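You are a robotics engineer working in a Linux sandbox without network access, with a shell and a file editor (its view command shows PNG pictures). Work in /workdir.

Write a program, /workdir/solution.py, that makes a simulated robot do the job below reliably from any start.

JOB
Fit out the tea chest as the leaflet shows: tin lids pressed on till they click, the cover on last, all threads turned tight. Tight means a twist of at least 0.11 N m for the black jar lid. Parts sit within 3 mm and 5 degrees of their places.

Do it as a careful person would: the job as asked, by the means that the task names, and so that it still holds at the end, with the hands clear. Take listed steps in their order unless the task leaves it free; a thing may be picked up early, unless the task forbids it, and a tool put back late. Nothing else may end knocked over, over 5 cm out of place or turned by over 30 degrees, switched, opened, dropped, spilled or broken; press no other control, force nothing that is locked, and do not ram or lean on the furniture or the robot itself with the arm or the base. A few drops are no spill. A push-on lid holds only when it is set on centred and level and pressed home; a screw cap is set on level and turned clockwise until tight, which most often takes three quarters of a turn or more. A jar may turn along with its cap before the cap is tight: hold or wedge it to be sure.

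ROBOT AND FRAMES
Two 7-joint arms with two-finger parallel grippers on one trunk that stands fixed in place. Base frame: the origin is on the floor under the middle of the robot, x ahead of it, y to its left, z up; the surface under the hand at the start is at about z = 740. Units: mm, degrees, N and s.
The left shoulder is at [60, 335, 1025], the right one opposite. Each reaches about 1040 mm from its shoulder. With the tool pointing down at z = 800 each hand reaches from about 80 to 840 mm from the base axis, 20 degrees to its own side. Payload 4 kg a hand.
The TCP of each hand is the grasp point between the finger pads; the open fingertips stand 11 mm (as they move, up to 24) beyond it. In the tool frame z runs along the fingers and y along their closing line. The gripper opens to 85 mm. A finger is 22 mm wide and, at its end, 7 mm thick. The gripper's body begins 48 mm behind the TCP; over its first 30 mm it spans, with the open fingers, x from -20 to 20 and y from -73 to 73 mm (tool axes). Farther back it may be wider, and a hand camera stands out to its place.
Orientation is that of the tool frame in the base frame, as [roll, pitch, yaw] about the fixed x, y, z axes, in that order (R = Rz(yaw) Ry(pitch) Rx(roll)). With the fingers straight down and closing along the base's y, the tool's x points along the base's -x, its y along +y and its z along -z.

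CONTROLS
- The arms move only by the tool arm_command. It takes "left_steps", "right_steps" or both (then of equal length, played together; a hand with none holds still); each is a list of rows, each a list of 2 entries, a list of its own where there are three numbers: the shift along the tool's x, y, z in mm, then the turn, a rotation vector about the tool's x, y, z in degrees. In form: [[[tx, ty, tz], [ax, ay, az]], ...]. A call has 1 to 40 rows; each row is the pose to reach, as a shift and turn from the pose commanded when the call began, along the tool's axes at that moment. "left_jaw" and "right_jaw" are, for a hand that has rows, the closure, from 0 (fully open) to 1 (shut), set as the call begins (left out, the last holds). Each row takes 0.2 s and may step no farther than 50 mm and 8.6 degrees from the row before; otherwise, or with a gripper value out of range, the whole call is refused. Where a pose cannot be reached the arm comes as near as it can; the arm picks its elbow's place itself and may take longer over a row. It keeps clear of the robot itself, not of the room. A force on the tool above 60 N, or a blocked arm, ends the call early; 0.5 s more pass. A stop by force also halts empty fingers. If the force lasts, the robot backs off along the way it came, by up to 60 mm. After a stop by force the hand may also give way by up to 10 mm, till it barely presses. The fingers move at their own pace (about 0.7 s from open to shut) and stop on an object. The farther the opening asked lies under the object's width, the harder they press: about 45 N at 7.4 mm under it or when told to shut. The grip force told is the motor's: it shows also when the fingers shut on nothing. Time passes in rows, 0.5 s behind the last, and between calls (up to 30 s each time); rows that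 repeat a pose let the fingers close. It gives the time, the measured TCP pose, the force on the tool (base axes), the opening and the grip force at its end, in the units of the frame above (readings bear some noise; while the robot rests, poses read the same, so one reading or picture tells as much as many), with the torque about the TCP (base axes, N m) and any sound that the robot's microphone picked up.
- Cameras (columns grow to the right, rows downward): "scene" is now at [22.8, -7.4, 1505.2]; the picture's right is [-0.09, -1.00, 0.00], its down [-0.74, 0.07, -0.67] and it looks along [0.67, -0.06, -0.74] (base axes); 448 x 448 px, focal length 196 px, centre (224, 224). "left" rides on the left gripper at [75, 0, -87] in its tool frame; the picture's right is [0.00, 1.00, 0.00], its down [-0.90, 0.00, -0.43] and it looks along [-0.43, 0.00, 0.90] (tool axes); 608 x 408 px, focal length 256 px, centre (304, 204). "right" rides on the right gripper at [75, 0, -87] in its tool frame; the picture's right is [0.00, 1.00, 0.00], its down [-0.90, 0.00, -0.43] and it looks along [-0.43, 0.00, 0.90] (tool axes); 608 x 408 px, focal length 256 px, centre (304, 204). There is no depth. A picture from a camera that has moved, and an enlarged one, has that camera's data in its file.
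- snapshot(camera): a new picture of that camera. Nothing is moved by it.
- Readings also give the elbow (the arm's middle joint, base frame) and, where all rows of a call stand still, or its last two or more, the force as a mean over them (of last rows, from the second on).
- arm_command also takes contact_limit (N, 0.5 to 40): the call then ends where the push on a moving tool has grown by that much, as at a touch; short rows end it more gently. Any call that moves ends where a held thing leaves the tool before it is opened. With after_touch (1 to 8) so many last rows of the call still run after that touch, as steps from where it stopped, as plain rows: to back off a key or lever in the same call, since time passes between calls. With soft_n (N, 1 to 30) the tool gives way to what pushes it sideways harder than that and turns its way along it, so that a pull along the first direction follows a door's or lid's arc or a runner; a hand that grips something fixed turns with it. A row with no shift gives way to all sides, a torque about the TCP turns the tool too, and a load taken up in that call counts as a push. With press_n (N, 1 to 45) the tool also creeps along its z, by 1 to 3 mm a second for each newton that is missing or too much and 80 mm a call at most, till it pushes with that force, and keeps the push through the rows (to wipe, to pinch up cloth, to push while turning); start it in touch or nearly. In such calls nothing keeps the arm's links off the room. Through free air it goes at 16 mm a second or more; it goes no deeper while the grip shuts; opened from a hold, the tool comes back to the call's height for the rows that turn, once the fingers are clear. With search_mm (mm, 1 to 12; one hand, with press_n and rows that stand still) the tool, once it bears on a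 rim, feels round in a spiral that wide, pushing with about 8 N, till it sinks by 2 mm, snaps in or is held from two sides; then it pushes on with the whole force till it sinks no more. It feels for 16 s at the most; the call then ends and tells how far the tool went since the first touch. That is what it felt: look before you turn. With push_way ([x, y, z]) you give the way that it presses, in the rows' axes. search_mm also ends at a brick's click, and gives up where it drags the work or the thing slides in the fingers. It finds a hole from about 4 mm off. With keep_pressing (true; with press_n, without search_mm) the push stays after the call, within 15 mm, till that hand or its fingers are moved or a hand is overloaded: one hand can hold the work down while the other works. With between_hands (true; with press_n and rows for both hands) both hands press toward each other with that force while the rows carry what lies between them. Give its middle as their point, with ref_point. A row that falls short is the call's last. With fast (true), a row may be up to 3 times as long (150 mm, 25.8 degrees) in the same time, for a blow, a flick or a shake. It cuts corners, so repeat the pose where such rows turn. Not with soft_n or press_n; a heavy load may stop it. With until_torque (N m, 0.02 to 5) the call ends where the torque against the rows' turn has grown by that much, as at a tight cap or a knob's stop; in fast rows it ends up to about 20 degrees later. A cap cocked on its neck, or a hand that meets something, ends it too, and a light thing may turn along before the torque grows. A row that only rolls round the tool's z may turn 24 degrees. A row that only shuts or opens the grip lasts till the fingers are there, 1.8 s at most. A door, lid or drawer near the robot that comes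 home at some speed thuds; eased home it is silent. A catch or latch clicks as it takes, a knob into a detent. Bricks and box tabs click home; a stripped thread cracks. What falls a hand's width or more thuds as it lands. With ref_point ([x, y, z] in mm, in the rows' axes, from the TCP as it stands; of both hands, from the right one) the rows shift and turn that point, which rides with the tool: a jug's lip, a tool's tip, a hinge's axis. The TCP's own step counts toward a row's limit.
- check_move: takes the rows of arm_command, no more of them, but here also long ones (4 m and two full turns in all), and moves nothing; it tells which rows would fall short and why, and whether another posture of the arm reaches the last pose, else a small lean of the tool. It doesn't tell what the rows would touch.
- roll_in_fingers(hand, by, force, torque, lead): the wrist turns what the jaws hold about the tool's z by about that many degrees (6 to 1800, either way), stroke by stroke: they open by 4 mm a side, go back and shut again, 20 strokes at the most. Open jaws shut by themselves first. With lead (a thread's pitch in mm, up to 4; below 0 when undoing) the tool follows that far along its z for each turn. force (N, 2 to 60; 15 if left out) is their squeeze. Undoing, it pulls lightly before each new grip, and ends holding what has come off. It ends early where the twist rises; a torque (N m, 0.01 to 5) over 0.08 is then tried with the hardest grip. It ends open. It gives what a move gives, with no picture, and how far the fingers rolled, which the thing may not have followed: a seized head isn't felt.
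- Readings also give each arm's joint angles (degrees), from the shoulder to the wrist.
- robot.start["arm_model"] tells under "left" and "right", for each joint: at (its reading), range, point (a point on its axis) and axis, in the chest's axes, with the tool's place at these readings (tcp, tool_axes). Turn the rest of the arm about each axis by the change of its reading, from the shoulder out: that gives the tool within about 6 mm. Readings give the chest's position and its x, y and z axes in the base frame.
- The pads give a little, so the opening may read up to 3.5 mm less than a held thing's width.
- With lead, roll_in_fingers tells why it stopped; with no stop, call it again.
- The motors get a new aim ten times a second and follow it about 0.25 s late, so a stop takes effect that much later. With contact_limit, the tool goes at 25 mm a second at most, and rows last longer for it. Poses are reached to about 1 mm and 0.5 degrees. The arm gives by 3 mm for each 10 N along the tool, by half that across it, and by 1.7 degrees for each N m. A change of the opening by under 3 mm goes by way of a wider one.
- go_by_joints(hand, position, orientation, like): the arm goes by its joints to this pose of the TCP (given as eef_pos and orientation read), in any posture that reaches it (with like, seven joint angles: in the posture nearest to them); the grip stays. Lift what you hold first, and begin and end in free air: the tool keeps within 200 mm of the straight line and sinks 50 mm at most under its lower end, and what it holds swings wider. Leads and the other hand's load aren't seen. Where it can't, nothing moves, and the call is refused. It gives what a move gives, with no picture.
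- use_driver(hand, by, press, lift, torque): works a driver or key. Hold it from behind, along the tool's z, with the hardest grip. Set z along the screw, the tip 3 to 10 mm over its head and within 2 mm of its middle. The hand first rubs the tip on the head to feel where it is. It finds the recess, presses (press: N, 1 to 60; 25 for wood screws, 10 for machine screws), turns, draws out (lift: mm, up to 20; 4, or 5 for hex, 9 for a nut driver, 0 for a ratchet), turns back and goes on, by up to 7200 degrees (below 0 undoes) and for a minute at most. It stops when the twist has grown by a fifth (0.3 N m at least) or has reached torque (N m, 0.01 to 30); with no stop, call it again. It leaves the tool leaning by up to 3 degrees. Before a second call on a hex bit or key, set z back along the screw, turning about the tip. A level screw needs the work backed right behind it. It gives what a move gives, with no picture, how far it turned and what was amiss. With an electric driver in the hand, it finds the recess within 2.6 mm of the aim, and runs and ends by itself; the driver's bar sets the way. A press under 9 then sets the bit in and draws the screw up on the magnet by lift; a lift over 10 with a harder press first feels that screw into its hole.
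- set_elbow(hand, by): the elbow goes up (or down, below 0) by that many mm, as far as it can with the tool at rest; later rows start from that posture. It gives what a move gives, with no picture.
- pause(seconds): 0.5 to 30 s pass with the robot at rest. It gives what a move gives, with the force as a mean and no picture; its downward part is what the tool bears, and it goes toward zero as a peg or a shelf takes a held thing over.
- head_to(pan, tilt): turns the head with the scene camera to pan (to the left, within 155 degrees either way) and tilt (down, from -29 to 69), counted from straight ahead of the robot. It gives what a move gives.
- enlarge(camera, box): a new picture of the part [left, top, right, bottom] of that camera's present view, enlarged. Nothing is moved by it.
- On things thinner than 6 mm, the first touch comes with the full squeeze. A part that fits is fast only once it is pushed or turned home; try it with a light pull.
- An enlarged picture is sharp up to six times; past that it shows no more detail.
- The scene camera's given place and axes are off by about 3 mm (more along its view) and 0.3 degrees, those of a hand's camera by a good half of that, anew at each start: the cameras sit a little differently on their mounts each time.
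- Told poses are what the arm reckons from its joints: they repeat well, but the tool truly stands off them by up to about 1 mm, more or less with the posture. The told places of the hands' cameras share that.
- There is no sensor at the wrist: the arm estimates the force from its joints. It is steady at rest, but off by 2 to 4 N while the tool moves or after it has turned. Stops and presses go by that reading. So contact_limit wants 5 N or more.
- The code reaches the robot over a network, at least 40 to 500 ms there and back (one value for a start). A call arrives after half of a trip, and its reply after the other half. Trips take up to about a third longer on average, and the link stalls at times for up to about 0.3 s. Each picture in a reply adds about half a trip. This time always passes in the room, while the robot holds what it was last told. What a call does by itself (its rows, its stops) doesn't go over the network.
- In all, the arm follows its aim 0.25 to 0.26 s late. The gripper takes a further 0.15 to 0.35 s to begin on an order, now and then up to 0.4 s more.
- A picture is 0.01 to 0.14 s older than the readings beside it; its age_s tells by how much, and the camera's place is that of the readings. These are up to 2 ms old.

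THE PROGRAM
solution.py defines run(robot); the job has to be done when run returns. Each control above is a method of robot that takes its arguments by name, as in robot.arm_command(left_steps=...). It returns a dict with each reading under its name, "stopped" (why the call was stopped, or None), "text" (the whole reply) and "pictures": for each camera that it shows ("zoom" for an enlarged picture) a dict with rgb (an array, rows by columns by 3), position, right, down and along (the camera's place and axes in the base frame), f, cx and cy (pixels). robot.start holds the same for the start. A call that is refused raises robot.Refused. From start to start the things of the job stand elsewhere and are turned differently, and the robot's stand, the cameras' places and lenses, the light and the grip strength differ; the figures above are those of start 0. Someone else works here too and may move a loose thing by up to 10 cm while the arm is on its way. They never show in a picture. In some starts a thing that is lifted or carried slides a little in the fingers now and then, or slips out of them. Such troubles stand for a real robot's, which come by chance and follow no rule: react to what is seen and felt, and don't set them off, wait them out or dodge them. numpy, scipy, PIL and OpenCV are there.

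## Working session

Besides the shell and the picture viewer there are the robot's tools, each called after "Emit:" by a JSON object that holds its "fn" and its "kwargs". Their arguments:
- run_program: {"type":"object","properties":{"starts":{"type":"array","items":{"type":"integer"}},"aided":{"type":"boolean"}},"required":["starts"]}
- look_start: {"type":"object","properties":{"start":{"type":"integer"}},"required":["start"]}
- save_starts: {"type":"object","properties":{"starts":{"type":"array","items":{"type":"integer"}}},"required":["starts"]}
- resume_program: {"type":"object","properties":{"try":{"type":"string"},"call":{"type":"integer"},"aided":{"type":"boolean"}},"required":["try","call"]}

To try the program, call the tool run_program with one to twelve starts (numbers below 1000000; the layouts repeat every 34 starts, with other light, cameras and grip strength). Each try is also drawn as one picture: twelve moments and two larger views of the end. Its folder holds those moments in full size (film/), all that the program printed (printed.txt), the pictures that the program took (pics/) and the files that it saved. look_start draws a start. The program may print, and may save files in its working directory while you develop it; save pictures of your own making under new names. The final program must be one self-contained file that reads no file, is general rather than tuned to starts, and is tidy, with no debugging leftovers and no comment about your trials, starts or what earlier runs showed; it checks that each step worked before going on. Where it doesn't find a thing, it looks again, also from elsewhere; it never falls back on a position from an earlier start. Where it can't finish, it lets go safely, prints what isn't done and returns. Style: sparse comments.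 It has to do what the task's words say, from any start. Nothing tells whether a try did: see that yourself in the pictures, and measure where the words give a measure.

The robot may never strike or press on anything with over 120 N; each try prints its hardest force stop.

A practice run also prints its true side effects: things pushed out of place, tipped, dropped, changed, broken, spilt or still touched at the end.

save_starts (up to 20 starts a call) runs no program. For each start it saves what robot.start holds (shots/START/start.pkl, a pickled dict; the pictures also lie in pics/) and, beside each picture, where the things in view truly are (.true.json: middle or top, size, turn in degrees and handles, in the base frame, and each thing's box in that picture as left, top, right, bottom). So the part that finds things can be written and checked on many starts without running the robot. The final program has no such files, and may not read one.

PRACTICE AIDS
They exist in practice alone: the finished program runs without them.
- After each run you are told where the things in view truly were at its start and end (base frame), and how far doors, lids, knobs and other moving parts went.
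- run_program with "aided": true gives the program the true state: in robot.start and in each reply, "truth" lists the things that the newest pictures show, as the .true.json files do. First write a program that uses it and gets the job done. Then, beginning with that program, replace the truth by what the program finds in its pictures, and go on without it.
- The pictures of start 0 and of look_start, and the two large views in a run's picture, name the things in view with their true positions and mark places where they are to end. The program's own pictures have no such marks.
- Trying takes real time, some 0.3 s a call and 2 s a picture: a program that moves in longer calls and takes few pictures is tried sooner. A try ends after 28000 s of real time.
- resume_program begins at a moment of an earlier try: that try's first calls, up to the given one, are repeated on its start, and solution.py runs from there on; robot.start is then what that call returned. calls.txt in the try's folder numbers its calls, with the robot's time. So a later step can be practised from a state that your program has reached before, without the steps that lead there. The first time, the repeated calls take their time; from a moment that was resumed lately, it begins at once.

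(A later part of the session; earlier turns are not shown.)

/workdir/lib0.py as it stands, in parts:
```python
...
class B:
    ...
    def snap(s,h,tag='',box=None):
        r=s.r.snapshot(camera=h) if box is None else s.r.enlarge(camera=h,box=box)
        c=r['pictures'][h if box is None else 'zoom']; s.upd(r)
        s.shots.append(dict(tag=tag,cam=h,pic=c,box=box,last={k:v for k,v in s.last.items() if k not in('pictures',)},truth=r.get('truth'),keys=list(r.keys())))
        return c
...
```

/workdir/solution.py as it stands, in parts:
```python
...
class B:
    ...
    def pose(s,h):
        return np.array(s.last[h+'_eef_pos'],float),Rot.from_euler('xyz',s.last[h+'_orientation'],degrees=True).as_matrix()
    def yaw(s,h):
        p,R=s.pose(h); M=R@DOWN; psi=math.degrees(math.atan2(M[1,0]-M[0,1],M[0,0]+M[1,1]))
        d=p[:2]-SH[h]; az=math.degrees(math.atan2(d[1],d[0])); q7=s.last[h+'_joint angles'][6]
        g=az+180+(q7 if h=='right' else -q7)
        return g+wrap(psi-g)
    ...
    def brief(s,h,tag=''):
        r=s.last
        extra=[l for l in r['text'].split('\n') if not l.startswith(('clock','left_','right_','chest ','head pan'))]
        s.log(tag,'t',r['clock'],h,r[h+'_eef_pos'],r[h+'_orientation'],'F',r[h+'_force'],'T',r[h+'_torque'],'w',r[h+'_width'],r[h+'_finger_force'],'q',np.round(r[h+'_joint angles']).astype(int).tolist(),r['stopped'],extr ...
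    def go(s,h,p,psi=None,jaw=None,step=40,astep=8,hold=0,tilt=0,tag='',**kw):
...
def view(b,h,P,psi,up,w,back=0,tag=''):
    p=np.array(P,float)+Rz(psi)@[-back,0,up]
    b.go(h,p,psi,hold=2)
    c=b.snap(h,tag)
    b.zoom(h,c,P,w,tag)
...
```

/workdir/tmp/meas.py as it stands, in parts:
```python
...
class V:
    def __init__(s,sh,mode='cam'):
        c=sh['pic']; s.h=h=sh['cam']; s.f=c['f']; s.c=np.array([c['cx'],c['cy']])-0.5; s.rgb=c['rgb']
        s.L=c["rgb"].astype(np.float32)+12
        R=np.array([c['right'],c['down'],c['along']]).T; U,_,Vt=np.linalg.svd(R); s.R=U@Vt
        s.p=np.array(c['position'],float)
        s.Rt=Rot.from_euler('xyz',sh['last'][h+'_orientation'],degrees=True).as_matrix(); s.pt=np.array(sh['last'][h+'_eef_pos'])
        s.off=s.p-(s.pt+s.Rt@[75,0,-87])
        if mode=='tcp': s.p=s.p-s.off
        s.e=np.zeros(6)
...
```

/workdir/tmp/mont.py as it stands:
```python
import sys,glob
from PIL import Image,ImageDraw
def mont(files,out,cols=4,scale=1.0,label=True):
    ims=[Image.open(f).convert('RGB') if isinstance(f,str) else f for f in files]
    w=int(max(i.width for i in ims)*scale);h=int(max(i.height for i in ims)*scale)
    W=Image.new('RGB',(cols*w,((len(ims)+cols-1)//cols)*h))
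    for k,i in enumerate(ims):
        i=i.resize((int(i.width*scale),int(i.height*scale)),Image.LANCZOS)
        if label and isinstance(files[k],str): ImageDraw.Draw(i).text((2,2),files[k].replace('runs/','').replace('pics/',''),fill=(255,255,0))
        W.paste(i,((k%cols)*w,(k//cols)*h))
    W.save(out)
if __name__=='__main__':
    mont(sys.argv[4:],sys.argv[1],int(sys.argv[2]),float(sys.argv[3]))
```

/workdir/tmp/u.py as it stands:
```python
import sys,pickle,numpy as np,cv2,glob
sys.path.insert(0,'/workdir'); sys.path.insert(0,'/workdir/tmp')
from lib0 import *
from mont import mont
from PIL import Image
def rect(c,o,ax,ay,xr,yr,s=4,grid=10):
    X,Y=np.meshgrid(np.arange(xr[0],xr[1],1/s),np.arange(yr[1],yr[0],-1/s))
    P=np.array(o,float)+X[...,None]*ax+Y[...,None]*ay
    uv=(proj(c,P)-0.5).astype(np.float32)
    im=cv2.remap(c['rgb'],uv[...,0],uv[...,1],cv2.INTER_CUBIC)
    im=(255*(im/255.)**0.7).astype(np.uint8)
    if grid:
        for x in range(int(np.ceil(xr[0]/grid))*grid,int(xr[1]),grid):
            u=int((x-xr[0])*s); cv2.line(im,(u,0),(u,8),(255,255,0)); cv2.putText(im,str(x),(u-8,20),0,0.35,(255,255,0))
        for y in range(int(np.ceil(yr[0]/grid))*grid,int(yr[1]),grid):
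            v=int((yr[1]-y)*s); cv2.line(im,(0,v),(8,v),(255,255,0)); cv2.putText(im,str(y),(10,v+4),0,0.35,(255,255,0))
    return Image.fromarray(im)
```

```bash
cd /workdir; df -h . | tail -1; mkdir -p src; cat > src/a_geom.py <<'E'
"""Fit out the tea chest as its leaflet shows.

The head camera finds the things roughly. The hand cameras then fit edge models
to each part, on the table and in the fingers, and to the place it goes to.
Lengths are in mm, angles in degrees, poses are 4 x 4 matrices.
"""
import math
from dataclasses import dataclass, field

import cv2
import numpy as np
from numpy.linalg import inv, norm
from scipy import ndimage
from scipy.spatial.transform import Rotation

TABLE = 740.0


class Trouble(Exception):
    """A step did not go as expected."""


# ---------------------------------------------------------------- geometry

def wrap(angle, period=360):
    return (angle + period / 2) % period - period / 2


def rigid(rotation, position):
    pose = np.eye(4)
    pose[:3, :3], pose[:3, 3] = rotation, position
    return pose


def frame(x=0.0, y=0.0, z=0.0, yaw=0.0):
    c, s = math.cos(math.radians(yaw)), math.sin(math.radians(yaw))
    return rigid([[c, -s, 0], [s, c, 0], [0, 0, 1]], [x, y, z])


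def twist(motion):
    """The pose for a shift and a rotation vector."""
    return rigid(Rotation.from_rotvec(motion[3:], degrees=True).as_matrix(), motion[:3])


def untwist(pose):
    return np.r_[pose[:3, 3], Rotation.from_matrix(pose[:3, :3]).as_rotvec(degrees=True)]


def apply(pose, points):
    return np.asarray(points, float) @ pose[:3, :3].T + pose[:3, 3]


def raised(pose, height):
    return frame(z=height) @ pose


def heading(pose):
    return math.degrees(math.atan2(pose[1, 0] - pose[0, 1], pose[0, 0] + pose[1, 1]))


def bearing(vector):
    return math.degrees(math.atan2(vector[1], vector[0]))


def slant(pose):
    return math.degrees(math.acos(min(1.0, abs(pose[2, 2]))))


def apart(a, b):
    return norm(a[:2, 3] - b[:2, 3])


def unit(vectors):
    return vectors / (norm(vectors, axis=-1, keepdims=True) + 1e-12)


def grid(*axes):
    return np.stack(np.meshgrid(*axes, indexing='ij'), -1).reshape(-1, len(axes)).astype(float)


def circle(radius, z, count=72):
    angles = np.linspace(0, 2 * np.pi, count, endpoint=False)
    return np.c_[radius * np.cos(angles), radius * np.sin(angles), np.full(count, z)]


def oblong(a, b, z, radius=0.0):
    """The outline of a rectangle with half sides a, b and round corners, anticlockwise."""
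    corners = np.array([[1, 1, 0], [-1, 1, 0], [-1, -1, 0], [1, -1, 0]]) * [a - radius, b - radius, 0]
    each = 6 if radius else 1
    return np.repeat(corners, each, 0) + apply(frame(yaw=45 / each), circle(radius, z, 4 * each))


@dataclass(frozen=True)
class Block:
    """An upright prism over a rounded rectangle with half sides a, b."""
    a: float
    b: float
    low: float
    high: float
    radius: float = 0.0
    x: float = 0.0
    y: float = 0.0

    def distance(self, points):
        u = abs(points[..., 0] - self.x) - self.a + self.radius
        v = abs(points[..., 1] - self.y) - self.b + self.radius
        side = np.hypot(u.clip(0), v.clip(0)) + np.maximum(u, v).clip(None, 0) - self.radius
        end = np.maximum(self.low - points[..., 2], points[..., 2] - self.high)
        return np.hypot(side.clip(0), end.clip(0)) + np.maximum(side, end).clip(None, 0)

    def skin(self):
        outline = oblong(self.a, self.b, 0, self.radius)[::2 if self.radius else 1]
        if not self.radius:
            steps = np.linspace(0, 1, 2 + int(max(self.a, self.b) / 15), endpoint=False)
            outline = np.concatenate([outline + (np.roll(outline, 1, 0) - outline) * s for s in steps])
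        levels = np.linspace(self.low, self.high, 2 + int((self.high - self.low) / 30))
        return np.concatenate([outline + [self.x, self.y, z] for z in levels])


def drum(radius, low, high):
    return Block(radius, radius, low, high, radius)


def distance(bodies, points):
    """How far each point is from the nearest of the bodies, given as (pose, blocks)."""
    least = np.full(points.shape[:-1], 999.0)
    for pose, blocks in bodies:
        local = apply(inv(pose), points)
        for block in blocks:
            least = np.minimum(least, block.distance(local))
    return least


E
cat > src/b_parts.py <<'E'
# ---------------------------------------------------------------- the parts
# A part's frame has its origin under its middle; labels and the chest's plate face -y.

# How red, green and blue change across an edge, from its outside to its inside.
ANY = (0, 0, 0)
BRIGHTER = (.33, .33, .33)
DARKER = (-.33, -.33, -.33)
REDDER = (1, -.6, -.4)
PALE_WOOD = (.7, .5, -.3)
HONEY = (.5, 0, -1)
HUES = {'yellow': (.7, .5, -.9), 'blue': (-.8, -.2, 1), 'red': REDDER, 'green': (-.8, 1.2, -.4)}


@dataclass(frozen=True, eq=False)
class Shape:
    blocks: tuple
    loops: tuple = ()       # sharp edges, as (closed polyline, contrast)
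    hull: tuple = ()        # (points, contrast) of a convex silhouette
    period: float = 0       # the turn that leaves it looking the same; 0 if any does
    width: float = 0        # between the fingers
    grip: tuple = (0, 0)    # the band of heights that the pads cover
    sides: tuple = tuple(range(0, 360, 15))
    offsets: tuple = (0,)

    @property
    def height(self):
        return max(block.high for block in self.blocks)

    @property
    def radius(self):
        return max(math.hypot(abs(b.x) + b.a - b.radius, abs(b.y) + b.b - b.radius) + b.radius
                   for b in self.blocks)


def lid_shape(hue):
    outline = np.r_[circle(25.5, 0.3), circle(25.5, 13), circle(24.9, 14.4), circle(23.5, 15)]
    return Shape((drum(25.5, 0, 15),), hull=(outline, hue), width=51, grip=(3, 14))


CHEST = Shape(
    (Block(101, 70, 0, 10), Block(101, 6, 0, 40, y=64), Block(101, 6, 0, 40, y=-64),
     Block(6, 70, 0, 40, x=95), Block(6, 70, 0, 40, x=-95), Block(94, 2, 0, 48, y=60.5),
     Block(94, 2, 0, 48, y=-60.5), Block(2, 63, 0, 48, x=91.5), Block(2, 63, 0, 48, x=-91.5)),
    hull=(np.r_[oblong(101, 70, 0), oblong(101, 70, 40), oblong(95, 64, 46), oblong(93.7, 62.7, 48)], REDDER),
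    period=180)
LONG_DIVIDER = Shape(
    (Block(92, 4, 0, 38),),
    loops=((oblong(27.7, 4, 38) + [64.3, 0, 0], PALE_WOOD), (oblong(25.3, 4, 38), PALE_WOOD),
           (oblong(27.7, 4, 38) - [64.3, 0, 0], PALE_WOOD)),
    period=180, width=8, grip=(20, 38), sides=(0, 180))
SHORT_DIVIDER = Shape(
    (Block(61, 4, 0, 38),), loops=((oblong(61, 4, 38), PALE_WOOD),),
    period=180, width=8, grip=(20, 38), sides=(0, 180), offsets=(-21, 21))
JAR = Shape(
    (Block(25, 25, 0, 49, 4), drum(18, 49, 61)), loops=((circle(15.5, 61), HONEY),),
    hull=(np.r_[oblong(23, 23, 0, 3), oblong(25, 25, 3, 4), oblong(25, 25, 46, 4), oblong(23, 23, 49, 3)],
          (.7, 0, -.7)),
    period=90, width=50, grip=(40, 49), sides=(0, 90, 180, 270))
CAP = Shape(
    (drum(22, 0, 14),), loops=((circle(21.8, 13.8), ANY),),
    hull=(np.r_[circle(22, 0), circle(21.8, 13.8)], ANY), width=44, grip=(4, 14))
CUP = Shape(
    (drum(25, 0, 50),), loops=((circle(22.1, 50), DARKER), (circle(24.8, 49.8), BRIGHTER)),
    width=50, grip=(40, 50))
STRAINER = Shape(
    (drum(20, 0, 33), drum(24.5, 33, 45)), loops=((circle(21.45, 45), ANY), (circle(24.3, 45), ANY)),
    width=49, grip=(35, 45))
TIN = Shape(
    (drum(25, 0, 50), drum(22, 50, 61)), loops=((circle(20.25, 61), DARKER),), width=50, grip=(40, 50))
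COVER = Shape(
    (Block(101, 70, 0, 40), drum(11, 40, 69)), loops=((circle(10.5, 68.6), (.6, .4, -.6)),),
    hull=(np.r_[oblong(101, 70, 0), oblong(101, 70, 40)], REDDER), period=180, width=22, grip=(50, 69))

FLOOR, RIM, PITCH = 10, 48, 62


@dataclass(eq=False)
class Thing:
    name: str
    shape: Shape
    base: 'Thing' = None        # what it is put into or onto
    seat: np.ndarray = None     # its final pose in the frame of its base
    entry: float = 0            # how far over its seat it first can touch
    pose: np.ndarray = None
    front: float = 0            # doubt about the way that its label faces
    placed: bool = False
    sightings: list = field(default_factory=list)
    labelled: bool = False

    @property
    def body(self):
        return self.pose, self.shape.blocks


def kit():
    """The chest and its parts, in the leaflet's order."""
    def cell(column, row):
        return frame(column * PITCH, row * PITCH / 2, FLOOR)

    chest = Thing('tea chest', CHEST, labelled=True)
    depth = RIM - FLOOR
    jar = Thing('honey jar', JAR, chest, cell(0, -1), depth, labelled=True)
    cup = Thing('drip cup', CUP, chest, cell(1, -1), depth)
    cells = {'yellow': cell(-1, -1), 'blue': cell(1, 1), 'red': cell(0, 1), 'green': cell(-1, 1)}
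    tins = {colour: Thing(f'{colour} tin', TIN, chest, seat, depth, labelled=True)
            for colour, seat in cells.items()}
    return chest, [
        Thing('long divider', LONG_DIVIDER, chest, frame(z=FLOOR), depth),
        Thing('left short divider', SHORT_DIVIDER, chest, frame(-PITCH / 2, 0, FLOOR, 90), depth),
        Thing('right short divider', SHORT_DIVIDER, chest, frame(PITCH / 2, 0, FLOOR, 90), depth),
        jar,
        cup,
        Thing('black jar lid', CAP, jar, frame(z=49), 12),
        Thing('strainer', STRAINER, cup, frame(z=17), 33),
        *tins.values(),
        *(Thing(f'{colour} lid', lid_shape(HUES[colour]), tin, frame(z=50), 11) for colour, tin in tins.items()),
        Thing('cover', COVER, chest, frame(z=40), 8),
    ]


E
cat > src/c_arm.py <<'E'
# ---------------------------------------------------------------- the arms

DOWN = np.diag([-1.0, 1, -1, 1])
UPPER_ARM, FOREARM, HAND = 420.0, 313.0, 309.5
REACH = 722.0
FULL_OPENING = 85.0


def fingertip(opening):
    """How far the fingertips stand beyond the TCP."""
    return float(np.interp(opening, [0, 20, 40, 50, 60, 72, 85], [24.3, 24.1, 22.5, 20.9, 18.7, 15.5, 11]))


def gripper(opening):
    """The hand as blocks in the tool frame."""
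    tip, half = fingertip(opening), opening / 2
    blocks = [Block(20, max(half + 31, 62), -80, -48), drum(44, -330, -80), Block(22, 48, -130, -90, x=78)]
    for side in (-1, 1):
        blocks += [Block(11, 3.6, tip - 38, tip, y=side * (half + 3.6)),
                   Block(9, 5, tip - 40, tip - 8, y=side * (half + 7)),
                   Block(15, 8, tip - 52, tip - 37, y=side * (half + 7)),
                   Block(20, 19, tip - 75, tip - 47, y=side * (half + 14))]
    return blocks


def tool_pose(yaw, lean=0.0):
    """The fingers pointing down, leaning about their closing line."""
    return frame(yaw=yaw) @ twist([0, 0, 0, 0, lean, 0]) @ DOWN


def wrist(pose):
    return pose[:3, 3] - HAND * pose[:3, 2]


def sweep(start, goal, turn, shares):
    """Poses on the way between two, the wrist going straight while the hand turns about the upright."""
    yaw = heading(start @ DOWN)
    leans = [untwist(frame(yaw=-y) @ pose @ DOWN) for y, pose in ((yaw, start), (yaw + turn, goal))]
    poses = []
    for s in shares:
        pose = frame(yaw=yaw + s * turn) @ twist(leans[0] + s * (leans[1] - leans[0])) @ DOWN
        pose[:3, 3] = wrist(start) + s * (wrist(goal) - wrist(start)) + HAND * pose[:3, 2]
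        poses.append(pose)
    return poses


class Arm:
    def __init__(self, robot, side):
        self.robot, self.side = robot, side
        self.sign = 1 if side == 'left' else -1
        self.shoulder = np.array([60.0, 333.0 * self.sign, 1025.0])
        self.reply = robot.start
        self.aim = self.pose
        self.rest = frame(170, 630 * self.sign, 1000) @ tool_pose(180 + 70 * self.sign)

    def read(self, name):
        return np.array(self.reply[f'{self.side}_{name}'], float)

    @property
    def pose(self):
        rotation = Rotation.from_euler('xyz', self.read('orientation'), degrees=True)
        return rigid(rotation.as_matrix(), self.read('eef_pos'))

    @property
    def opening(self):
        return float(self.read('width'))

    def posture(self, pose):
        """With the elbow up: the wrist's distance from the shoulder, its bend and its roll."""
        line = wrist(pose) - self.shoulder
        stretch = norm(line)
        line /= stretch
        span = min(stretch, UPPER_ARM + FOREARM)
        cos = min(1.0, max(-1.0, (FOREARM ** 2 + span ** 2 - UPPER_ARM ** 2) / (2 * FOREARM * span)))
        forearm = cos * line - math.sqrt(1 - cos ** 2) * unit([0, 0, 1] - line[2] * line)
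        x, y, z = forearm @ pose[:3, :3]
        return stretch, math.degrees(math.acos(min(1.0, z))), math.degrees(math.atan2(y, x))

    def strain(self, pose):
        """A cost for coming near the arm's limits; infinite beyond them."""
        stretch, bend, roll = self.posture(pose)
        if not (290 < stretch < REACH and 14 < bend < 112 and abs(roll) < 166):
            return math.inf
        return max(0, stretch - 690) / 4 + max(0, abs(roll) - 135) / 6 + max(0, 30 - bend, bend - 100) / 3

    def winding(self, pose, roll=None):
        """The hand's yaw, counted so that the last joint can turn from any one value to any other."""
        if roll is None:
            roll = self.posture(pose)[2]
        about = bearing(wrist(pose) - self.shoulder) + 180 + roll
        return about + wrap(heading(pose @ DOWN) - about)

    def turn_to(self, goal):
        return self.winding(goal) - self.winding(self.aim, -self.sign * self.read('joint angles')[6])

    def play(self, poses, opening=None, **options):
        """Command a run of poses. Returns whether it ran to its end."""
        if opening is not None:
            options[f'{self.side}_jaw'] = float(np.clip(1 - opening / FULL_OPENING, 0, 1))
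        for first in range(0, len(poses), 40):
            batch = poses[first:first + 40]
            steps = [untwist(inv(self.aim) @ pose).reshape(2, 3).tolist() for pose in batch]
            self.reply = self.robot.arm_command(**{f'{self.side}_steps': steps}, **options)
            self.aim = batch[-1]
            cut_short = self.reply['stopped'] or 'out of reach' in self.reply['text']
            if cut_short or 'press_n' in options:
                self.aim = self.pose
            if cut_short:
                return False
        return True

    def glide(self, legs, step=42.0, dwell=0, **options):
        """Go through the (pose, turn) legs, easing in and out of each."""
        poses, start = [], self.aim
        for goal, turn in legs:
            probe = sweep(start, goal, turn, np.linspace(0, 1, 9))
            moves = np.array([untwist(inv(a) @ b) for a, b in zip(probe, probe[1:])])
            rows = 8 * max(norm(moves[:, :3], axis=1).max() / step, norm(moves[:, 3:], axis=1).max() / 8.2)
            pace = np.r_[.3, .7, np.ones(max(0, math.ceil(rows - 2))), .7, .3] if rows > .4 else np.ones(1)
            poses += sweep(start, goal, turn, np.cumsum(pace) / pace.sum())
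            start = goal
        return self.play(poses + poses[-1:] * dwell, **options)

    def reach_for(self, goal, **options):
        return self.glide([(goal, wrap(heading(goal @ DOWN) - heading(self.aim @ DOWN)))], **options)

    def move(self, goal, **options):
        if not self.reach_for(goal, **options):
            raise Trouble(f'the {self.side} arm did not get through')

    def settle(self, goal, tolerance=0.3):
        """Go to a pose, and correct the aim till the readings agree with it."""
        self.move(goal, step=15, dwell=1)
        for _ in range(3):
            error = untwist(inv(self.pose) @ goal)
            if norm(error[:3]) < tolerance and norm(error[3:]) < tolerance:
                break
            self.move(self.aim @ twist(error), dwell=1)

    def lower(self, depth, force, step=4.0):
        """Go straight down till something is felt. Returns whether it was."""
        return not self.reach_for(raised(self.aim, -depth), step=step, contact_limit=force)

    def jaws(self, opening):
        self.play([self.aim], opening)


E
cat > src/d_vision.py <<'E'
# ---------------------------------------------------------------- pictures and edge models

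MOUNT = rigid(np.array([[0, 1, 0], [-.90259, 0, -.43051], [-.43051, 0, .90259]]).T, [75, 0, -87])


def camera_pose(picture):
    left, _, right = np.linalg.svd(np.array([picture[axis] for axis in ('right', 'down', 'along')], float).T)
    return rigid(left @ right, picture['position'])


class View:
    """A picture, its camera's pose and, for a hand camera, the hand that shows in it."""

    def __init__(self, picture, pose=None, tool=None, opening=0.0):
        self.rgb = picture['rgb']
        self.pose = camera_pose(picture) if pose is None else pose
        self.eye = self.pose[:3, 3]
        self.focal = picture['f']
        self.centre = np.array([picture['cx'], picture['cy']]) - 0.5
        self.tool = tool
        self.hand = [] if tool is None else [(tool, gripper(opening)[3:] + [Block(24, 40, -80, -46)])]

    def project(self, points):
        local = (points - self.eye) @ self.pose[:3, :3]
        return self.centre + self.focal * local[..., :2] / local[..., 2:].clip(1)

    def colours(self, pixels):
        at = pixels.astype(np.float32)
        return cv2.remap(self.rgb.astype(np.float32), at[..., 0], at[..., 1], cv2.INTER_LINEAR,
                         borderMode=cv2.BORDER_REPLICATE)

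    def frames(self, points):
        pixels = self.project(points)
        return ((pixels > 2) & (pixels < np.array(self.rgb.shape[1::-1]) - 3)).all(-1)

    def sees(self, points, bodies=()):
        rays = points[:, None] + unit(self.eye - points)[:, None] * np.arange(4, 190, 3.0)[:, None]
        return self.frames(points) & (distance([*bodies, *self.hand], rays).min(1) > 1.5)


def beads(loop, spacing):
    """Points along a closed polyline, with the direction of travel at each."""
    legs = np.roll(loop, -1, 0) - loop
    points, ways = [], []
    for corner, leg in zip(loop, legs):
        length = norm(leg)
        if length > 0.5:
            count = max(5, int(length / spacing)) if length > 6 else 1
            points += [corner + leg * (k + 1) / (count + 1) for k in range(count)]
            ways += [leg / length] * count
    return np.array(points), np.array(ways)


def edge_model(shape, eye):
    """The edges that show from an eye given in the shape's frame: points, directions, contrasts."""
    loops = list(shape.loops)
    if shape.hull:
        points, contrast = shape.hull
        flat = (points - eye)[:, :2] / (eye - points)[:, 2:]
        loops.append((points[cv2.convexHull(np.float32(flat * 1000), returnPoints=False).ravel()], contrast))
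    parts = []
    for loop, contrast in loops:
        points, ways = beads(loop, 3.0)
        parts.append(np.stack([points, ways, np.tile(contrast, (len(points), 1))]))
    return np.concatenate(parts, 1)


class Edges:
    """The edge strength in a picture, on lines across the edges of a model."""

    def __init__(self, view, points, ways, contrasts, reach):
        self.view, self.points = view, points
        self.pixels = view.project(points)
        along = unit(view.project(points + 0.1 * ways) - self.pixels)
        self.normals = np.c_[-along[:, 1], along[:, 0]]
        self.scale = view.focal / ((points - view.eye) @ view.pose[:3, 2])
        pixel = 1 / np.median(self.scale)
        self.step = max(0.5 * pixel, 0.12)
        self.count = int(reach / self.step) + 2
        offsets = np.arange(-self.count - 6, self.count + 7) * self.step
        lines = self.pixels[:, None] + (self.normals * self.scale[:, None])[:, None] * offsets[:, None]
        profile = 12 + np.mean([view.colours(lines + k * along[:, None]) for k in range(-2, 3)], 0)
        level = ndimage.gaussian_filter1d(profile, 2.5 / self.step, axis=1, mode='nearest')
        drop = (-5 * ndimage.gaussian_filter1d(profile, 2, axis=1, order=1) / level)[:, 6:-6]
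        self.strength = np.where(contrasts.any(1)[:, None], (drop * contrasts[:, None]).sum(2),
                                 0.6 * norm(drop, axis=2)).clip(0)

    def slopes(self, pivot):
        """How far each edge moves outward for each of the six motions of the pivot frame."""
        moved = [self.view.project(apply(pivot @ twist(0.1 * axis) @ inv(pivot), self.points)) for axis in np.eye(6)]
        return 10 * ((np.array(moved) - self.pixels) * self.normals).sum(2).T / self.scale[:, None]

    def support(self, shifts):
        """The share of the model that lies on edges, for each row of outward shifts."""
        votes = ndimage.maximum_filter1d(self.strength / (self.strength + 0.12), 1 + 2 * int(0.5 / self.step), 1)
        cells = np.rint(shifts / self.step + self.count).astype(int).clip(0, 2 * self.count)
        return votes[np.arange(len(votes)), cells].mean(1)

    def nearest(self, spread):
        """The offset and the strength of the best edge close to each point."""
        offsets = np.arange(-self.count, self.count + 1) * self.step
        strength = self.strength
        peaks = (strength[:, 1:-1] >= strength[:, :-2]) & (strength[:, 1:-1] >= strength[:, 2:])
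        best = 1 + (peaks * strength[:, 1:-1] / (1 + (offsets[1:-1] / spread) ** 2)).argmax(1)
        rows = np.arange(len(best))
        before, peak, after = (strength[rows, best + k] for k in (-1, 0, 1))
        fraction = (0.5 * (after - before) / (2 * peak - before - after + 1e-9)).clip(-1, 1)
        return offsets[best] + fraction * self.step, peak * peaks[rows, best - 1]


@dataclass
class Match:
    pose: np.ndarray
    share: float = 0.0      # of the edge points in sight that lie on an edge
    count: int = 0          # edge points in sight

    def __bool__(self):
        return bool(self.share > 0.55 and self.count >= 20)


def align(view, model, pose, pivot, search, doubt, bodies=()):
    """Move a model onto the edges in a view.

    The motions are those of the pivot frame: search gives the range to be tried
    for each of the six, doubt how far each may plausibly be off.
    """
    def place(motion):
        return pivot @ twist(motion) @ inv(pivot) @ pose

    def in_sight(at):
        parts = model(apply(inv(at), view.eye))
        return parts[:, view.sees(apply(at, parts[0]), bodies)]

    def edges(at, parts, reach):
        return Edges(view, apply(at, parts[0]), parts[1] @ at[:3, :3].T, parts[2], reach)

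    parts = in_sight(pose)
    if parts.shape[1] < 12:
        return Match(pose)
    slopes = edges(pose, parts, 1).slopes(pivot)
    spans = abs(slopes).max(0) * search
    trials = grid(*(np.linspace(-r, r, 1 + 2 * math.ceil(span)) for r, span in zip(search, spans)))
    wide = edges(pose, parts, (abs(slopes) @ search).max() + 1)
    votes = np.concatenate([wide.support(batch @ slopes.T) for batch in np.array_split(trials, 1 + len(trials) // 4000)])
    motion = trials[np.argmax(votes - 0.01 * norm(trials / np.maximum(search, 1), axis=1))]

    parts = in_sight(place(motion))
    if parts.shape[1] < 12:
        return Match(pose)
    stiffness = np.diag(1 / np.maximum(doubt, 1e-3) ** 2)
    grain = max(1.0, wide.step / 0.3)
    for spread in grain * np.array([1.0, 0.6, 0.4, 0.3]):
        near = edges(place(motion), parts, 2.5 * spread)
        offsets, strength = near.nearest(2 * spread)
        slopes, change = near.slopes(pivot), np.zeros(6)
        for _ in range(4):
            misfit = offsets - slopes @ change
            weights = 6 * strength / (strength + 0.12) / (1 + (misfit / (0.6 * spread)) ** 2) ** 2
            change = np.linalg.solve(slopes.T * weights @ slopes + stiffness,
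                                     slopes.T * weights @ offsets - stiffness @ motion)
        motion = motion + change
    hits = (abs(offsets - slopes @ change) < 0.5 * grain) & (strength > 0.05)
    return Match(place(motion), hits.mean(), len(hits))


def match_standing(view, shape, pose, reach, turn=0.0, bodies=(), rise=0.0):
    """Find an upright thing within reach and turn of a pose."""
    turn = turn if shape.period else 0
    return align(view, lambda eye: edge_model(shape, eye), pose, pose, np.array([reach, reach, 0, 0, 0, turn]),
                 np.array([reach, reach, rise, 0, 0, turn]), bodies)


def finger_edges(opening):
    rows = []
    for side in (-1, 1):
        inner, outer = side * opening / 2, side * (opening / 2 + 6.8)
        rows += [([-10.6, inner, z], [0, 0, side]) for z in np.linspace(-22, 5, 14)]
        rows += [([x, inner, 11], [side, 0, 0]) for x in np.linspace(-7, 7, 10)]
        rows += [([11, outer, z], [0, 0, side]) for z in np.linspace(0, 7, 6)]
        rows += [([11, inner + side * y, 8], [0, 1, 0]) for y in np.linspace(1.9, 5.4, 6)]
    return np.array([(point, way, ANY) for point, way in rows], float).transpose(1, 0, 2)


class HandCamera:
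    """Gives views that are true to the arm's readings; the open fingers show how the camera sits."""

    def __init__(self, arm):
        self.arm = arm
        picture = arm.robot.start['pictures'][arm.side]
        self.lens = picture
        self.offset = arm.pose[:3, 3] - (camera_pose(picture) @ inv(MOUNT))[:3, 3]
        self.mount, self.trust = MOUNT, 0.0
        self.calibrate(picture)

    def calibrate(self, picture):
        found = align(View(picture, MOUNT), lambda eye: finger_edges(85.2), np.eye(4), MOUNT,
                      np.array([5, 5, 9, 0, 0, 0]), np.array([3, 3, 5, 0, 0, 0]))
        if found and found.share > self.trust - 0.05:
            self.mount, self.trust = inv(found.pose) @ MOUNT, found.share

    def look(self, points=None):
        """A view, enlarged on the points if any are given."""
        arm = self.arm
        box = None if points is None else box_round(View(self.lens, arm.pose @ self.mount), points, 3.5)
        picture = take(arm.robot, arm.side, box)
        tool = frame(*self.offset) @ camera_pose(picture) @ inv(MOUNT)
        return View(picture, tool @ self.mount, tool, arm.opening)


def box_round(view, points, zoom):
    """The part of a picture that holds the points, enlarged by zoom at the most."""
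    size = np.array(view.rgb.shape[1::-1])
    pixels = view.project(points).clip(0, size)
    half = size / 2 * np.clip((np.ptp(pixels, axis=0) / size).max(), 1 / zoom, 1)
    middle = ((pixels.min(0) + pixels.max(0)) / 2).clip(half, size - half)
    return None if half[0] > 0.42 * size[0] else [int(v) for v in np.r_[middle - half, middle + half]]


def take(robot, camera, box=None):
    if box is None:
        return robot.snapshot(camera=camera)['pictures'][camera]
    return robot.enlarge(camera=camera, box=box)['pictures']['zoom']


E
python3 - <<'E'
exec(open('/workdir/tmp/u.py').read())
import json
# leaflet geometry and table edge from pictures
def ray(c,u,v): return np.array(c['along'])+(u-c['cx'])/c['f']*np.array(c['right'])+(v-c['cy'])/c['f']*np.array(c['down'])
def hit(c,u,v,z=740): d=ray(c,u,v); p=np.array(c['position']); return p+d*(z-p[2])/d[2]
for s,o,pts in((16,(1344,0),[(1404,301),(1703,299),(1398,62),(1730,61)]),(4,(1344,448),[(1449,736),(1693,732),(1443,537),(1718,535)]),(8,(1344,896),[(1382,1205),(1703,1208),(1376,943),(1735,948)])):
    c=json.load(open(f'runs/003_start{s}/pics/003_zoom.json')); q=np.array(pts)-o
    A,B=hit(c,*q[0]),hit(c,*q[1]); w=np.linalg.norm(A-B)
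    z=min(np.arange(800,1100),key=lambda z:abs(np.linalg.norm(hit(c,*q[2],z)-hit(c,*q[3],z))-w))
    print(A.round(),B.round(),w.round(),hit(c,*q[2],z).round(),hit(c,*q[3],z).round())
for s,pts in((2,[(842,185),(1133,183),(1080,82)]),(0,[(361,221),(295,88),(80,93)]),(1,[(700,98)]),(3,[(1207,220),(1573,226)])):
    c=pickle.load(open(f'shots/{s}/start.pkl','rb'))['pictures']['scene']
    print(s,c['f'],[hit(c,u-(s%5)*400+24,v+100).round() for u,v in pts])
E
```

```text
/dev/vda        252G  1.6G   80G   2% /
[862.  62. 740.] [ 864. -357.  740.] 419.0 [1017.   62.  999.] [1017. -357.  999.]
[866.  34. 740.] [ 868. -386.  740.] 420.0 [1017.   35. 1001.] [1016. -385. 1001.]
[856.  76. 740.] [ 844. -348.  740.] 424.0 [1027.   72.  991.] [1010. -352.  991.]
2 173.6 [array([289., 691., 740.]), array([ 294., -588.,  740.]), array([1002., -561.,  740.])]
0 196.2 [array([ 189., -611.,  740.]), array([ 971., -701.,  740.]), array([1046.,  641.,  740.])]
1 214.1 [array([ 841., -724.,  740.])]
3 214.9 [array([287., 673., 740.]), array([ 287., -582.,  740.])]
```

```bash
cd /workdir; sed -i 's/frame(170, 630 \* self.sign, 1000) @ tool_pose(180 + 70 \* self.sign)/frame(230, 650 * self.sign, 1000) @ tool_pose(180 + 50 * self.sign)/' src/c_arm.py
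cat > src/e_survey.py <<'E'
# ---------------------------------------------------------------- the survey

def leaflet_body(foot):
    return foot @ twist([0, 0, 0, 0, 30, 0]), (Block(30, 212, 0, 300, x=28),)


def survey_views(robot):
    whole = View(take(robot, 'scene'))
    views = []
    for xs in ((280, 640), (600, 1080)):
        for ys in ((-790, -380), (-440, -20), (-80, 340), (280, 700)):
            box = box_round(whole, grid(xs, ys, (TABLE, TABLE + 70)), 6)
            views.append(View(take(robot, 'scene', box)))
    return views


E
cat > src/f_plan.py <<'E'
# ---------------------------------------------------------------- planning

CRUISE = TABLE + 125        # of an empty hand's TCP
CARRY = TABLE + 88          # of a carried thing's underside
LEANS = (0, 5, 10, 15, 20, 25, 30, 35, 40, 46, 52)
ROOM, RELEASE = 14, 6       # how much wider than a part the fingers go to take it and to leave it


@dataclass
class Plan:
    cost: float
    arm: Arm
    grasp: np.ndarray       # the tool in the part's frame
    turn: float = 0.0       # of the part from the pose asked for, where that makes no difference


def grasp_pose(shape, side, lean, offset):
    low, high = shape.grip
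    angle = math.radians(abs(lean))
    beyond = ((high - low) / 2 - 9 * math.sin(angle)) / math.cos(angle)
    return frame(offset, 0, (low + high) / 2) @ tool_pose(side, lean) @ frame(z=beyond - fingertip(shape.width))


def over(tool):
    return raised(tool, max(0, CRUISE - tool[2, 3]))


class Planner:
    """Chooses grasps that an arm can reach and that keep the hand clear of what stands round."""

    def __init__(self, shape, bodies):
        self.shape, self.bodies = shape, bodies
        self.skins = {room: np.concatenate([block.skin() for block in gripper(shape.width + room)])
                      for room in (ROOM, RELEASE)}

    def cost(self, arm, pose, grasp, room, bodies):
        tool = pose @ grasp
        cost = max(arm.strain(tool), arm.strain(over(raised(tool, CARRY - pose[2, 3]))))
        if cost == math.inf:
            return cost
        skin = apply(tool, self.skins[room])
        near = [body for body in bodies if apart(body[0], pose) < 170 + 2 * max(b.b for b in body[1])]
        gap = distance(near, skin).min()
        if gap < 0.8 or skin[:, 2].min() < TABLE + 1:
            return math.inf
        return cost + 40 / gap

    def grasps(self, arms, start):
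        """The ways to take the thing, as plans, the most upright first."""
        for size in LEANS:
            for lean in {-size, size}:
                for side in self.shape.sides:
                    for offset in self.shape.offsets:
                        grasp = grasp_pose(self.shape, side, lean, offset)
                        for arm in arms:
                            yield size, lean, Plan(size + self.cost(arm, start, grasp, ROOM, self.bodies), arm, grasp)

    def best(self, arms, start, goal, turns, neighbours):
        best = Plan(math.inf, None, None)
        for floor, _, plan in self.grasps(arms, start):
            if floor >= best.cost:
                break
            arm, grasp = plan.arm, plan.grasp
            if plan.cost < best.cost:
                plan.cost += abs(arm.turn_to(start @ grasp)) / 60 + min(4, apart(arm.aim, start) / 100)
            for turn in turns:
                if plan.cost < best.cost:
                    end = goal @ frame(yaw=turn)
                    cost = plan.cost + abs(arm.winding(end @ grasp) - arm.winding(start @ grasp)) / 60
                    if cost < best.cost:
                        cost += self.cost(arm, end, grasp, RELEASE, neighbours)
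                    if cost < best.cost:
                        best = Plan(cost, arm, grasp, turn)
        return best


E
cat > src/g_job.py <<'E'
# ---------------------------------------------------------------- the job

def note(*words):
    pass


class Job:
    def __init__(self, robot):
        self.robot = robot
        self.arms = [Arm(robot, side) for side in ('left', 'right')]
        self.cameras = {arm: HandCamera(arm) for arm in self.arms}
        self.chest, self.parts = kit()
        self.leaflet = None
        self.arm = None         # the arm at work; the other rests
        self.load = None        # the thing in its fingers
        self.held = None        # that thing's pose in the tool frame

    def bodies(self, *left_out):
        things = [t for t in (self.chest, *self.parts) if t.pose is not None and t not in (self.load, *left_out)]
        return [t.body for t in things] + ([self.leaflet] if self.leaflet else [])

    def travel(self, arm, goal, opening=None):
        if self.arm not in (None, arm):
            self.park()
        self.arm = arm
        start = over(arm.aim)
        skin = np.concatenate([block.skin() for block in gripper(FULL_OPENING)])
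        if self.load:
            start = arm.aim
            skin = np.concatenate([skin] + [apply(self.held, b.skin()) for b in self.load.shape.blocks])
        turn, routes = arm.turn_to(goal), []
        for out, back in ((0, 0), (100, 0), (0, 100), (100, 100), (200, 0), (0, 200), (200, 200)):
            legs = [(start, 0), (frame(-out) @ start, 0), (frame(-back) @ goal, turn), (goal, 0)]
            poses = sweep(legs[1][0], *legs[2], np.linspace(0, 1, 25)[1:-1])
            gap = distance([self.leaflet] if self.leaflet else [], np.array([apply(p, skin) for p in poses])).min()
            stretch, bend, roll = np.array([arm.posture(p) for p in poses]).T
            awkward = max(0, 280 - stretch.min(), 10 - bend.min(), bend.max() - 114, abs(roll).max() - 178)
            routes.append((max(0, 20 - gap) * 3 + awkward + (out + back) / 100, legs))
        if not arm.glide(min(routes, key=lambda route: route[0])[1], opening=opening, dwell=1):
            raise Trouble(f'the {arm.side} arm did not get through')

    def park(self):
        if self.arm:
            self.travel(self.arm, self.arm.rest)
        self.arm = None

    def look(self, shape=None, pose=None, margin=10):
        if shape is None:
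            return self.cameras[self.arm].look()
        skin = apply(pose, np.concatenate([block.skin() for block in shape.blocks]))
        return self.cameras[self.arm].look((skin[:, None] + circle(margin, 0, 4)).reshape(-1, 3))

    def sight(self, thing, reach, turn, view=None, rise=0.0):
        view = view or self.look(thing.shape, thing.pose, reach + 3)
        found = match_standing(view, thing.shape, thing.pose, reach, turn, self.bodies(thing), rise)
        if found:
            shift = found.pose @ inv(thing.pose)
            for other in [thing] + [t for t in self.parts if t.placed and thing in (self.chest, t.base)]:
                other.pose = shift @ other.pose
        return found

    def hover(self, thing):
        options = []
        for arm in self.arms:
            for yaw in range(0, 360, 30):
                for lean in LEANS:
                    pose = frame(*thing.pose[:2, 3], CRUISE + 25) @ tool_pose(yaw, lean)
                    options.append((arm.strain(pose) + lean + abs(arm.turn_to(pose)) / 60, arm, pose))
        self.travel(*min(options, key=lambda o: o[0])[1:], FULL_OPENING)

    def plan(self, thing):
        shape = thing.shape
        turns = [0] if thing.labelled else range(0, 360, int(shape.period or 15))
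        around = [t.body for t in self.parts if t.placed and t is not thing.base and t.shape.width > 10]
        return Planner(shape, self.bodies(thing)).best(
            self.arms, thing.pose, thing.base.pose @ thing.seat, turns, around + [self.leaflet])

    def pick(self, thing, plan):
        arm, shape = plan.arm, thing.shape
        self.travel(arm, over(thing.pose @ plan.grasp), shape.width + ROOM)
        if not self.sight(thing, 12, 6):
            raise Trouble('it is not where it was seen')
        grasp = thing.pose @ plan.grasp
        above = max(grasp[2, 3] + 25, TABLE + 95)
        arm.move(raised(grasp, above - grasp[2, 3]))
        if arm.lower(above - grasp[2, 3], 9, 5):
            raise Trouble('the fingers met something')
        if not self.sight(thing, 5, 3, rise=0.5):
            raise Trouble('it is not between the fingers')
        arm.settle(thing.pose @ plan.grasp, 0.5)
        arm.jaws(shape.width - 10)
        self.check_grip(thing)
        view = self.look(shape, thing.pose)
        self.sight(thing, 3, 2, view, 0.5)
        self.load, self.held = thing, inv(view.tool) @ thing.pose
        arm.move(raised(arm.aim, CARRY - thing.pose[2, 3]), step=15)
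        self.check_load()

    def check_grip(self, thing):
        if not -5 < self.arm.opening - thing.shape.width < 3 or self.arm.read('finger_force') < 8:
            raise Trouble('it is not in the fingers')

    def check_load(self):
        thing = self.load
        self.check_grip(thing)
        view = self.look(thing.shape, self.arm.pose @ self.held)
        pose = view.tool @ self.held
        pivot = frame(*apply(view.tool, [0, 0, 16]), heading(view.tool @ DOWN))
        found = align(view, lambda eye: edge_model(thing.shape, eye), pose, pivot,
                      np.array([3, 0, 3, 0, 3, 0]), np.array([2, .3, 2, .2, 3, 1 if thing.shape.period else 0]))
        return view

    def aim_at_seat(self, thing, turn):
        self.check_load()
        view = self.look()
        if not self.sight(self.chest, 8, 3, view, 0.7):
            raise Trouble('the chest is not where it was')
        if thing.base is not self.chest:
            self.sight(thing.base, 4, 4)
        return thing.base.pose @ thing.seat @ frame(yaw=turn) @ inv(self.held)

    def install(self, thing):
        plan = self.plan(thing)
        note('PLAN', thing.name, round(plan.cost, 1), plan.arm.side, round(slant(plan.grasp)))
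        arm = plan.arm
        self.pick(thing, plan)
        seat = thing.base.pose @ thing.seat @ frame(yaw=plan.turn)
        self.travel(arm, raised(seat @ inv(self.held), CARRY - seat[2, 3]))
        home = self.aim_at_seat(thing, plan.turn)
        arm.settle(raised(home, thing.entry + 4))
        home = self.aim_at_seat(thing, plan.turn)
        arm.settle(raised(home, thing.entry + 3))
        arm.lower(thing.entry + 8, 9, 3)
        note('LOWERED', np.round(untwist(inv(home) @ arm.pose), 1))
        if thing.base.shape is TIN:
            arm.play([arm.aim] * 8, press_n=25)
            note('PRESSED', np.round(untwist(inv(home) @ arm.pose), 1))
        if thing.shape is CAP:
            arm.reply = self.robot.roll_in_fingers(hand=arm.side, by=900, torque=0.16, lead=3)
            arm.aim = arm.pose
            note('SCREWED', np.round(untwist(inv(home) @ arm.pose), 1))
        thing.pose = thing.base.pose @ thing.seat
        arm.jaws(thing.shape.width + RELEASE)
        self.load, thing.placed = None, True
        arm.move(raised(arm.aim, 30), step=12)
        arm.move(raised(arm.aim, 35), opening=FULL_OPENING, dwell=2)
        self.sight(self.chest, 8, 3, rise=0.7)
        self.sight(thing, 4, 6)
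        note('RESULT', thing.name, np.round(untwist(inv(thing.base.pose @ thing.seat) @ thing.pose), 1))

    def run(self):
        for self.arm in self.arms:
            self.park()
        self.survey()
        self.hover(self.chest)
        self.sight(self.chest, 12, 5)
        for thing in self.parts:
            self.install(thing)
        self.park()


def run(robot):
    Job(robot).run()
E
cat > dev.py <<'E'


# ================= development wrapper (not part of the final program)
import pickle as _pk, time as _time, traceback as _tb
_LOG = open('log.txt', 'w'); _FITS = []; _PICS = []; _CALLS = []; _ST = dict(n=0, truth={}, pic=-1, job=None)
def note(*w): print(*w, file=_LOG, flush=True)
def _r(v, n=1): return np.round(np.array(v, float), n).tolist()
class _Robot:
    def __init__(s, r): s.r = r; s.start = r.start; s.Refused = r.Refused; s.tr(r.start)
    def tr(s, rep):
        for t in rep.get('truth') or []:
            n = t['name']
            if n == 'short divider':
                old = [k for k in _ST['truth'] if k.startswith(n)]
                d = {k: norm(np.subtract(_ST['truth'][k]['centre'], t['centre'])) for k in old}
                n = min(d, key=d.get) if d and (len(d) == 2 or min(d.values()) < 10) else n + str(len(old))
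            _ST['truth'][n] = t
    def __getattr__(s, name):
        def call(**kw):
            _ST['n'] += 1
            try: rep = getattr(s.r, name)(**kw)
            except s.r.Refused as e:
                note('REFUSED', name, str(e)[:200]); _CALLS.append((name, kw, str(e))); raise
            s.tr(rep)
            pics = {}
            for k, p in rep.get('pictures', {}).items():
                _ST['pic'] += 1; p['idx'] = _ST['pic']; pics[k] = {a: b for a, b in p.items() if a != 'rgb'}
                _PICS.append(dict(pics[k], cam=kw.get('camera'), call=_ST['n'], truth=rep.get('truth')))
            _CALLS.append((name, kw, dict(rep, pictures=pics)))
            h = kw.get('hand') or ('left' if 'left_steps' in kw else 'right' if 'right_steps' in kw else None)
            if h and 'clock' in rep:
                extra = [l[:230] for l in rep['text'].split('\n') if not l.startswith(('clock', 'left_', 'right_', 'chest ', 'head pan')) and 'joints allow' not in l]
                extra = ['TOUCH' if 'changed by as much' in l else l for l in extra]
                o = {k.replace(h + '_', ''): (round(v, 2) if isinstance(v, float) else v) for k, v in kw.items() if 'steps' not in k and k != 'hand'}
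                note(f"  #{_ST['n']} t{rep['clock']} {h[0]}", '' if name == 'arm_command' else name, len(kw.get(h + '_steps', [])), o or '', rep[h + '_eef_pos'], 'F', rep[h + '_force'], 'w', rep[h + '_width'], rep[h + '_finger_force'], 'q', [int(a) for a in rep[h + '_joint angles']][2:], *extra)
            return rep
        return call
_vi = View.__init__
def _view_init(self, picture, *a, **k):
    _vi(self, picture, *a, **k); self.idx = picture.get('idx', -1)
View.__init__ = _view_init
_em = edge_model
def edge_model(shape, eye):
    _ST['shape'] = shape; return _em(shape, eye)
_al = align
def align(view, model, pose, pivot, search, doubt, bodies=(), **k):
    _ST['shape'] = None; t = _time.process_time()
    m = _al(view, model, pose, pivot, search, doubt, bodies, **k)
    j = _ST['job']; name = 'fingers'
    if _ST['shape'] is not None: name = next(t.name for t in (j.chest, *j.parts) if t.shape is _ST['shape'])
    d = untwist(inv(pivot) @ m.pose @ inv(pose) @ pivot)
    note(f'    fit{len(_FITS)} p{view.idx} {name}{" HELD" if doubt[4] else ""} d', _r(d, 2), 'at', _r(m.pose[:3, 3]), round(heading(m.pose), 1), f'share {m.share:.2f} n {m.count}', '' if m else 'BAD', f'{_time.process_time()-t:.1f}s')
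    bl = lambda B: [(p, [vars(b) for b in bs]) for p, bs in B]
    _FITS.append(dict(idx=view.idx, name=name, cam=view.pose, tool=view.tool, hand=bl(view.hand), pose=pose, pivot=pivot, search=search, doubt=doubt, bodies=bl(bodies), out=m.pose, share=m.share, count=m.count))
    return m
_ji = Job.__init__
def _job_init(self, robot):
    _ST['job'] = self; _ji(self, robot)
Job.__init__ = _job_init
_ti = Trouble.__init__
def _tr_init(self, *a): note('TROUBLE', *a); _ti(self, *a)
Trouble.__init__ = _tr_init
_run = run
def run(robot):
    try: _run(_Robot(robot))
    except Exception: note(_tb.format_exc()); print(_tb.format_exc()[-400:])
    finally: _pk.dump(dict(fits=_FITS, pics=_PICS, calls=_CALLS, start=robot.start), open('dev.pkl', 'wb'))
E
cat > aid.py <<'E'
def _survey(self):
    survey_views(self.robot)
    T = _ST['truth']
    alias = {'left short divider': 'short divider0', 'right short divider': 'short divider1', 'strainer': 'strainer basket', 'cover': 'chest cover'}
    for t in (self.chest, *self.parts):
        n = alias.get(t.name, t.name)
        if n not in T: n = n.replace(' tin', ' tea tin').replace(' lid', ' tin lid')
        t.pose = frame(*T[n]['centre'][:2], T[n]['foot_top_z'][0], T[n]['yaw'])
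    self.leaflet = leaflet_body(frame(866, -170, TABLE))
Job.survey = _survey
E
cat > build.sh <<'E'
#!/bin/sh
cd /workdir; cat src/*.py > core.py; cat core.py "$@" > solution.py; python3 -m py_compile solution.py && wc -l core.py
E
chmod +x build.sh; ./build.sh dev.py aid.py; python3 - <<'E'
import pickle,time,numpy as np
from core import *
class R: pass
for s in (4,10,19):
    r=R(); r.start=pickle.load(open(f'shots/{s}/start.pkl','rb'))
    for h in('left','right'):
        a=Arm(r,h); t=time.time(); c=HandCamera(a); print(np.round((inv(MOUNT)@c.mount)[:3,3],2),c.trust,time.time()-t,np.round(a.posture(a.aim)),a.read('joint angles')[5:],a.turn_to(a.rest),np.round(a.posture(a.rest)))
E
```

```text
879 core.py
[ 1.55 -0.94 -0.3 ] 0.9722222222222222 0.01910114288330078 [ 527.   79. -157.] [ 79. 150.] 229.99999999999997 [459.  66. -12.]
[ 0.3   0.89 -3.73] 0.9861111111111112 0.01643514633178711 [539.  82. 157.] [ 82.5 145.4] -230.0 [459.  66.  12.]
[-1.23  0.3   4.7 ] 0.9583333333333334 0.02328634262084961 [ 561.   72. -177.] [ 75.3 157.1] 229.89999999999998 [459.  66. -12.]
[-0.36 -0.24 -5.11] 0.9583333333333334 0.017395496368408203 [543.  78. 153.] [ 78.8 141. ] -230.0000872665069 [459.  66.  12.]
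[1.11 0.3  2.82] 0.9722222222222222 0.022597789764404297 [ 570.   78. -162.] [ 79.4 148.2] 230.19999999999996 [459.  66. -12.]
[0.54 1.99 4.45] 0.9722222222222222 0.019372224807739258 [539.  84. 159.] [ 87.5 137.8] -230.0 [459.  66.  12.]
```

Emit:
{"fn": "run_program", "kwargs": {"starts": [4], "aided": true}}

```text
start 4: the program ran to its end; ended at 22 s after 11 calls; force stops 0; side effects: none; picture: runs/006_start4/film.png
truly, at the start (base frame, mm): tea chest middle [572.0, 83.0, 764.0], turned -88.0 degrees; long divider middle [577.0, 291.0, 767.0], turned -111.0 degrees; short divider middle [538.0, 306.0, 767.0], turned -111.0 degrees; short divider middle [499.0, 321.0, 767.0], turned -111.0 degrees; green tea tin middle [514.0, -273.0, 770.0], turned 50.0 degrees; red tea tin middle [710.0, -83.0, 770.0], turned 165.0 degrees; blue tea tin middle [785.0, -250.0, 770.0], turned -112.0 degrees; yellow tea tin middle [588.0, -149.0, 770.0], turned 116.0 degrees; honey jar middle [464.0, -179.0, 770.0], turned 143.0 degrees; drip cup middle [610.0, 468.0, 765.0], turned 92.0 degrees; strainer basket middle [700.0, 329.0, 762.0], turned -63.0 degrees; chest cover middle [904.0, 188.0, 774.0], turned -23.0 degrees; green tin lid middle [645.0, -400.0, 747.0], turned 43.0 degrees; red tin lid middle [693.0, -165.0, 747.0], turned 0.0 degrees; blue tin lid middle [673.0, -241.0, 747.0], turned 154.0 degrees; yellow tin lid middle [544.0, -488.0, 747.0], turned -176.0 degrees
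truly, at the end (base frame, mm): tea chest middle [572.0, 83.0, 764.0], turned -88.0 degrees; long divider middle [577.0, 291.0, 767.0], turned -111.0 degrees; short divider middle [538.0, 306.0, 767.0], turned -111.0 degrees; short divider middle [499.0, 321.0, 767.0], turned -111.0 degrees; green tea tin middle [514.0, -273.0, 770.0], turned 50.0 degrees; red tea tin middle [710.0, -83.0, 770.0], turned 165.0 degrees; blue tea tin middle [785.0, -250.0, 770.0], turned -112.0 degrees; yellow tea tin middle [588.0, -149.0, 770.0], turned 116.0 degrees; honey jar middle [464.0, -179.0, 770.0], turned 143.0 degrees; drip cup middle [610.0, 468.0, 765.0], turned 92.0 degrees; strainer basket middle [700.0, 329.0, 762.0], turned -63.0 degrees; chest cover middle [904.0, 188.0, 774.0], turned -23.0 degrees; green tin lid middle [645.0, -400.0, 747.0], turned 43.0 degrees; red tin lid middle [693.0, -165.0, 747.0], turned 0.0 degrees; blue tin lid middle [673.0, -241.0, 747.0], turned 154.0 degrees; yellow tin lid middle [544.0, -488.0, 747.0], turned -176.0 degrees
944, in run
    try: _run(_Robot(robot))
         ~~~~^^^^^^^^^^^^^^^
  File "solution.py", line 879, in run
    Job(robot).run()
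    ~~~~~~~~~~~~~~^^
  File "solution.py", line 870, in run
    self.survey()
    ~~~~~~~~~~~^^
  File "solution.py", line 954, in _survey
    t.pose = frame(*T[n]['centre'][:2], T[n]['foot_top_z'][0], T[n]['yaw'])
                    ~^^^
KeyError: 'black jar tin lid'
```

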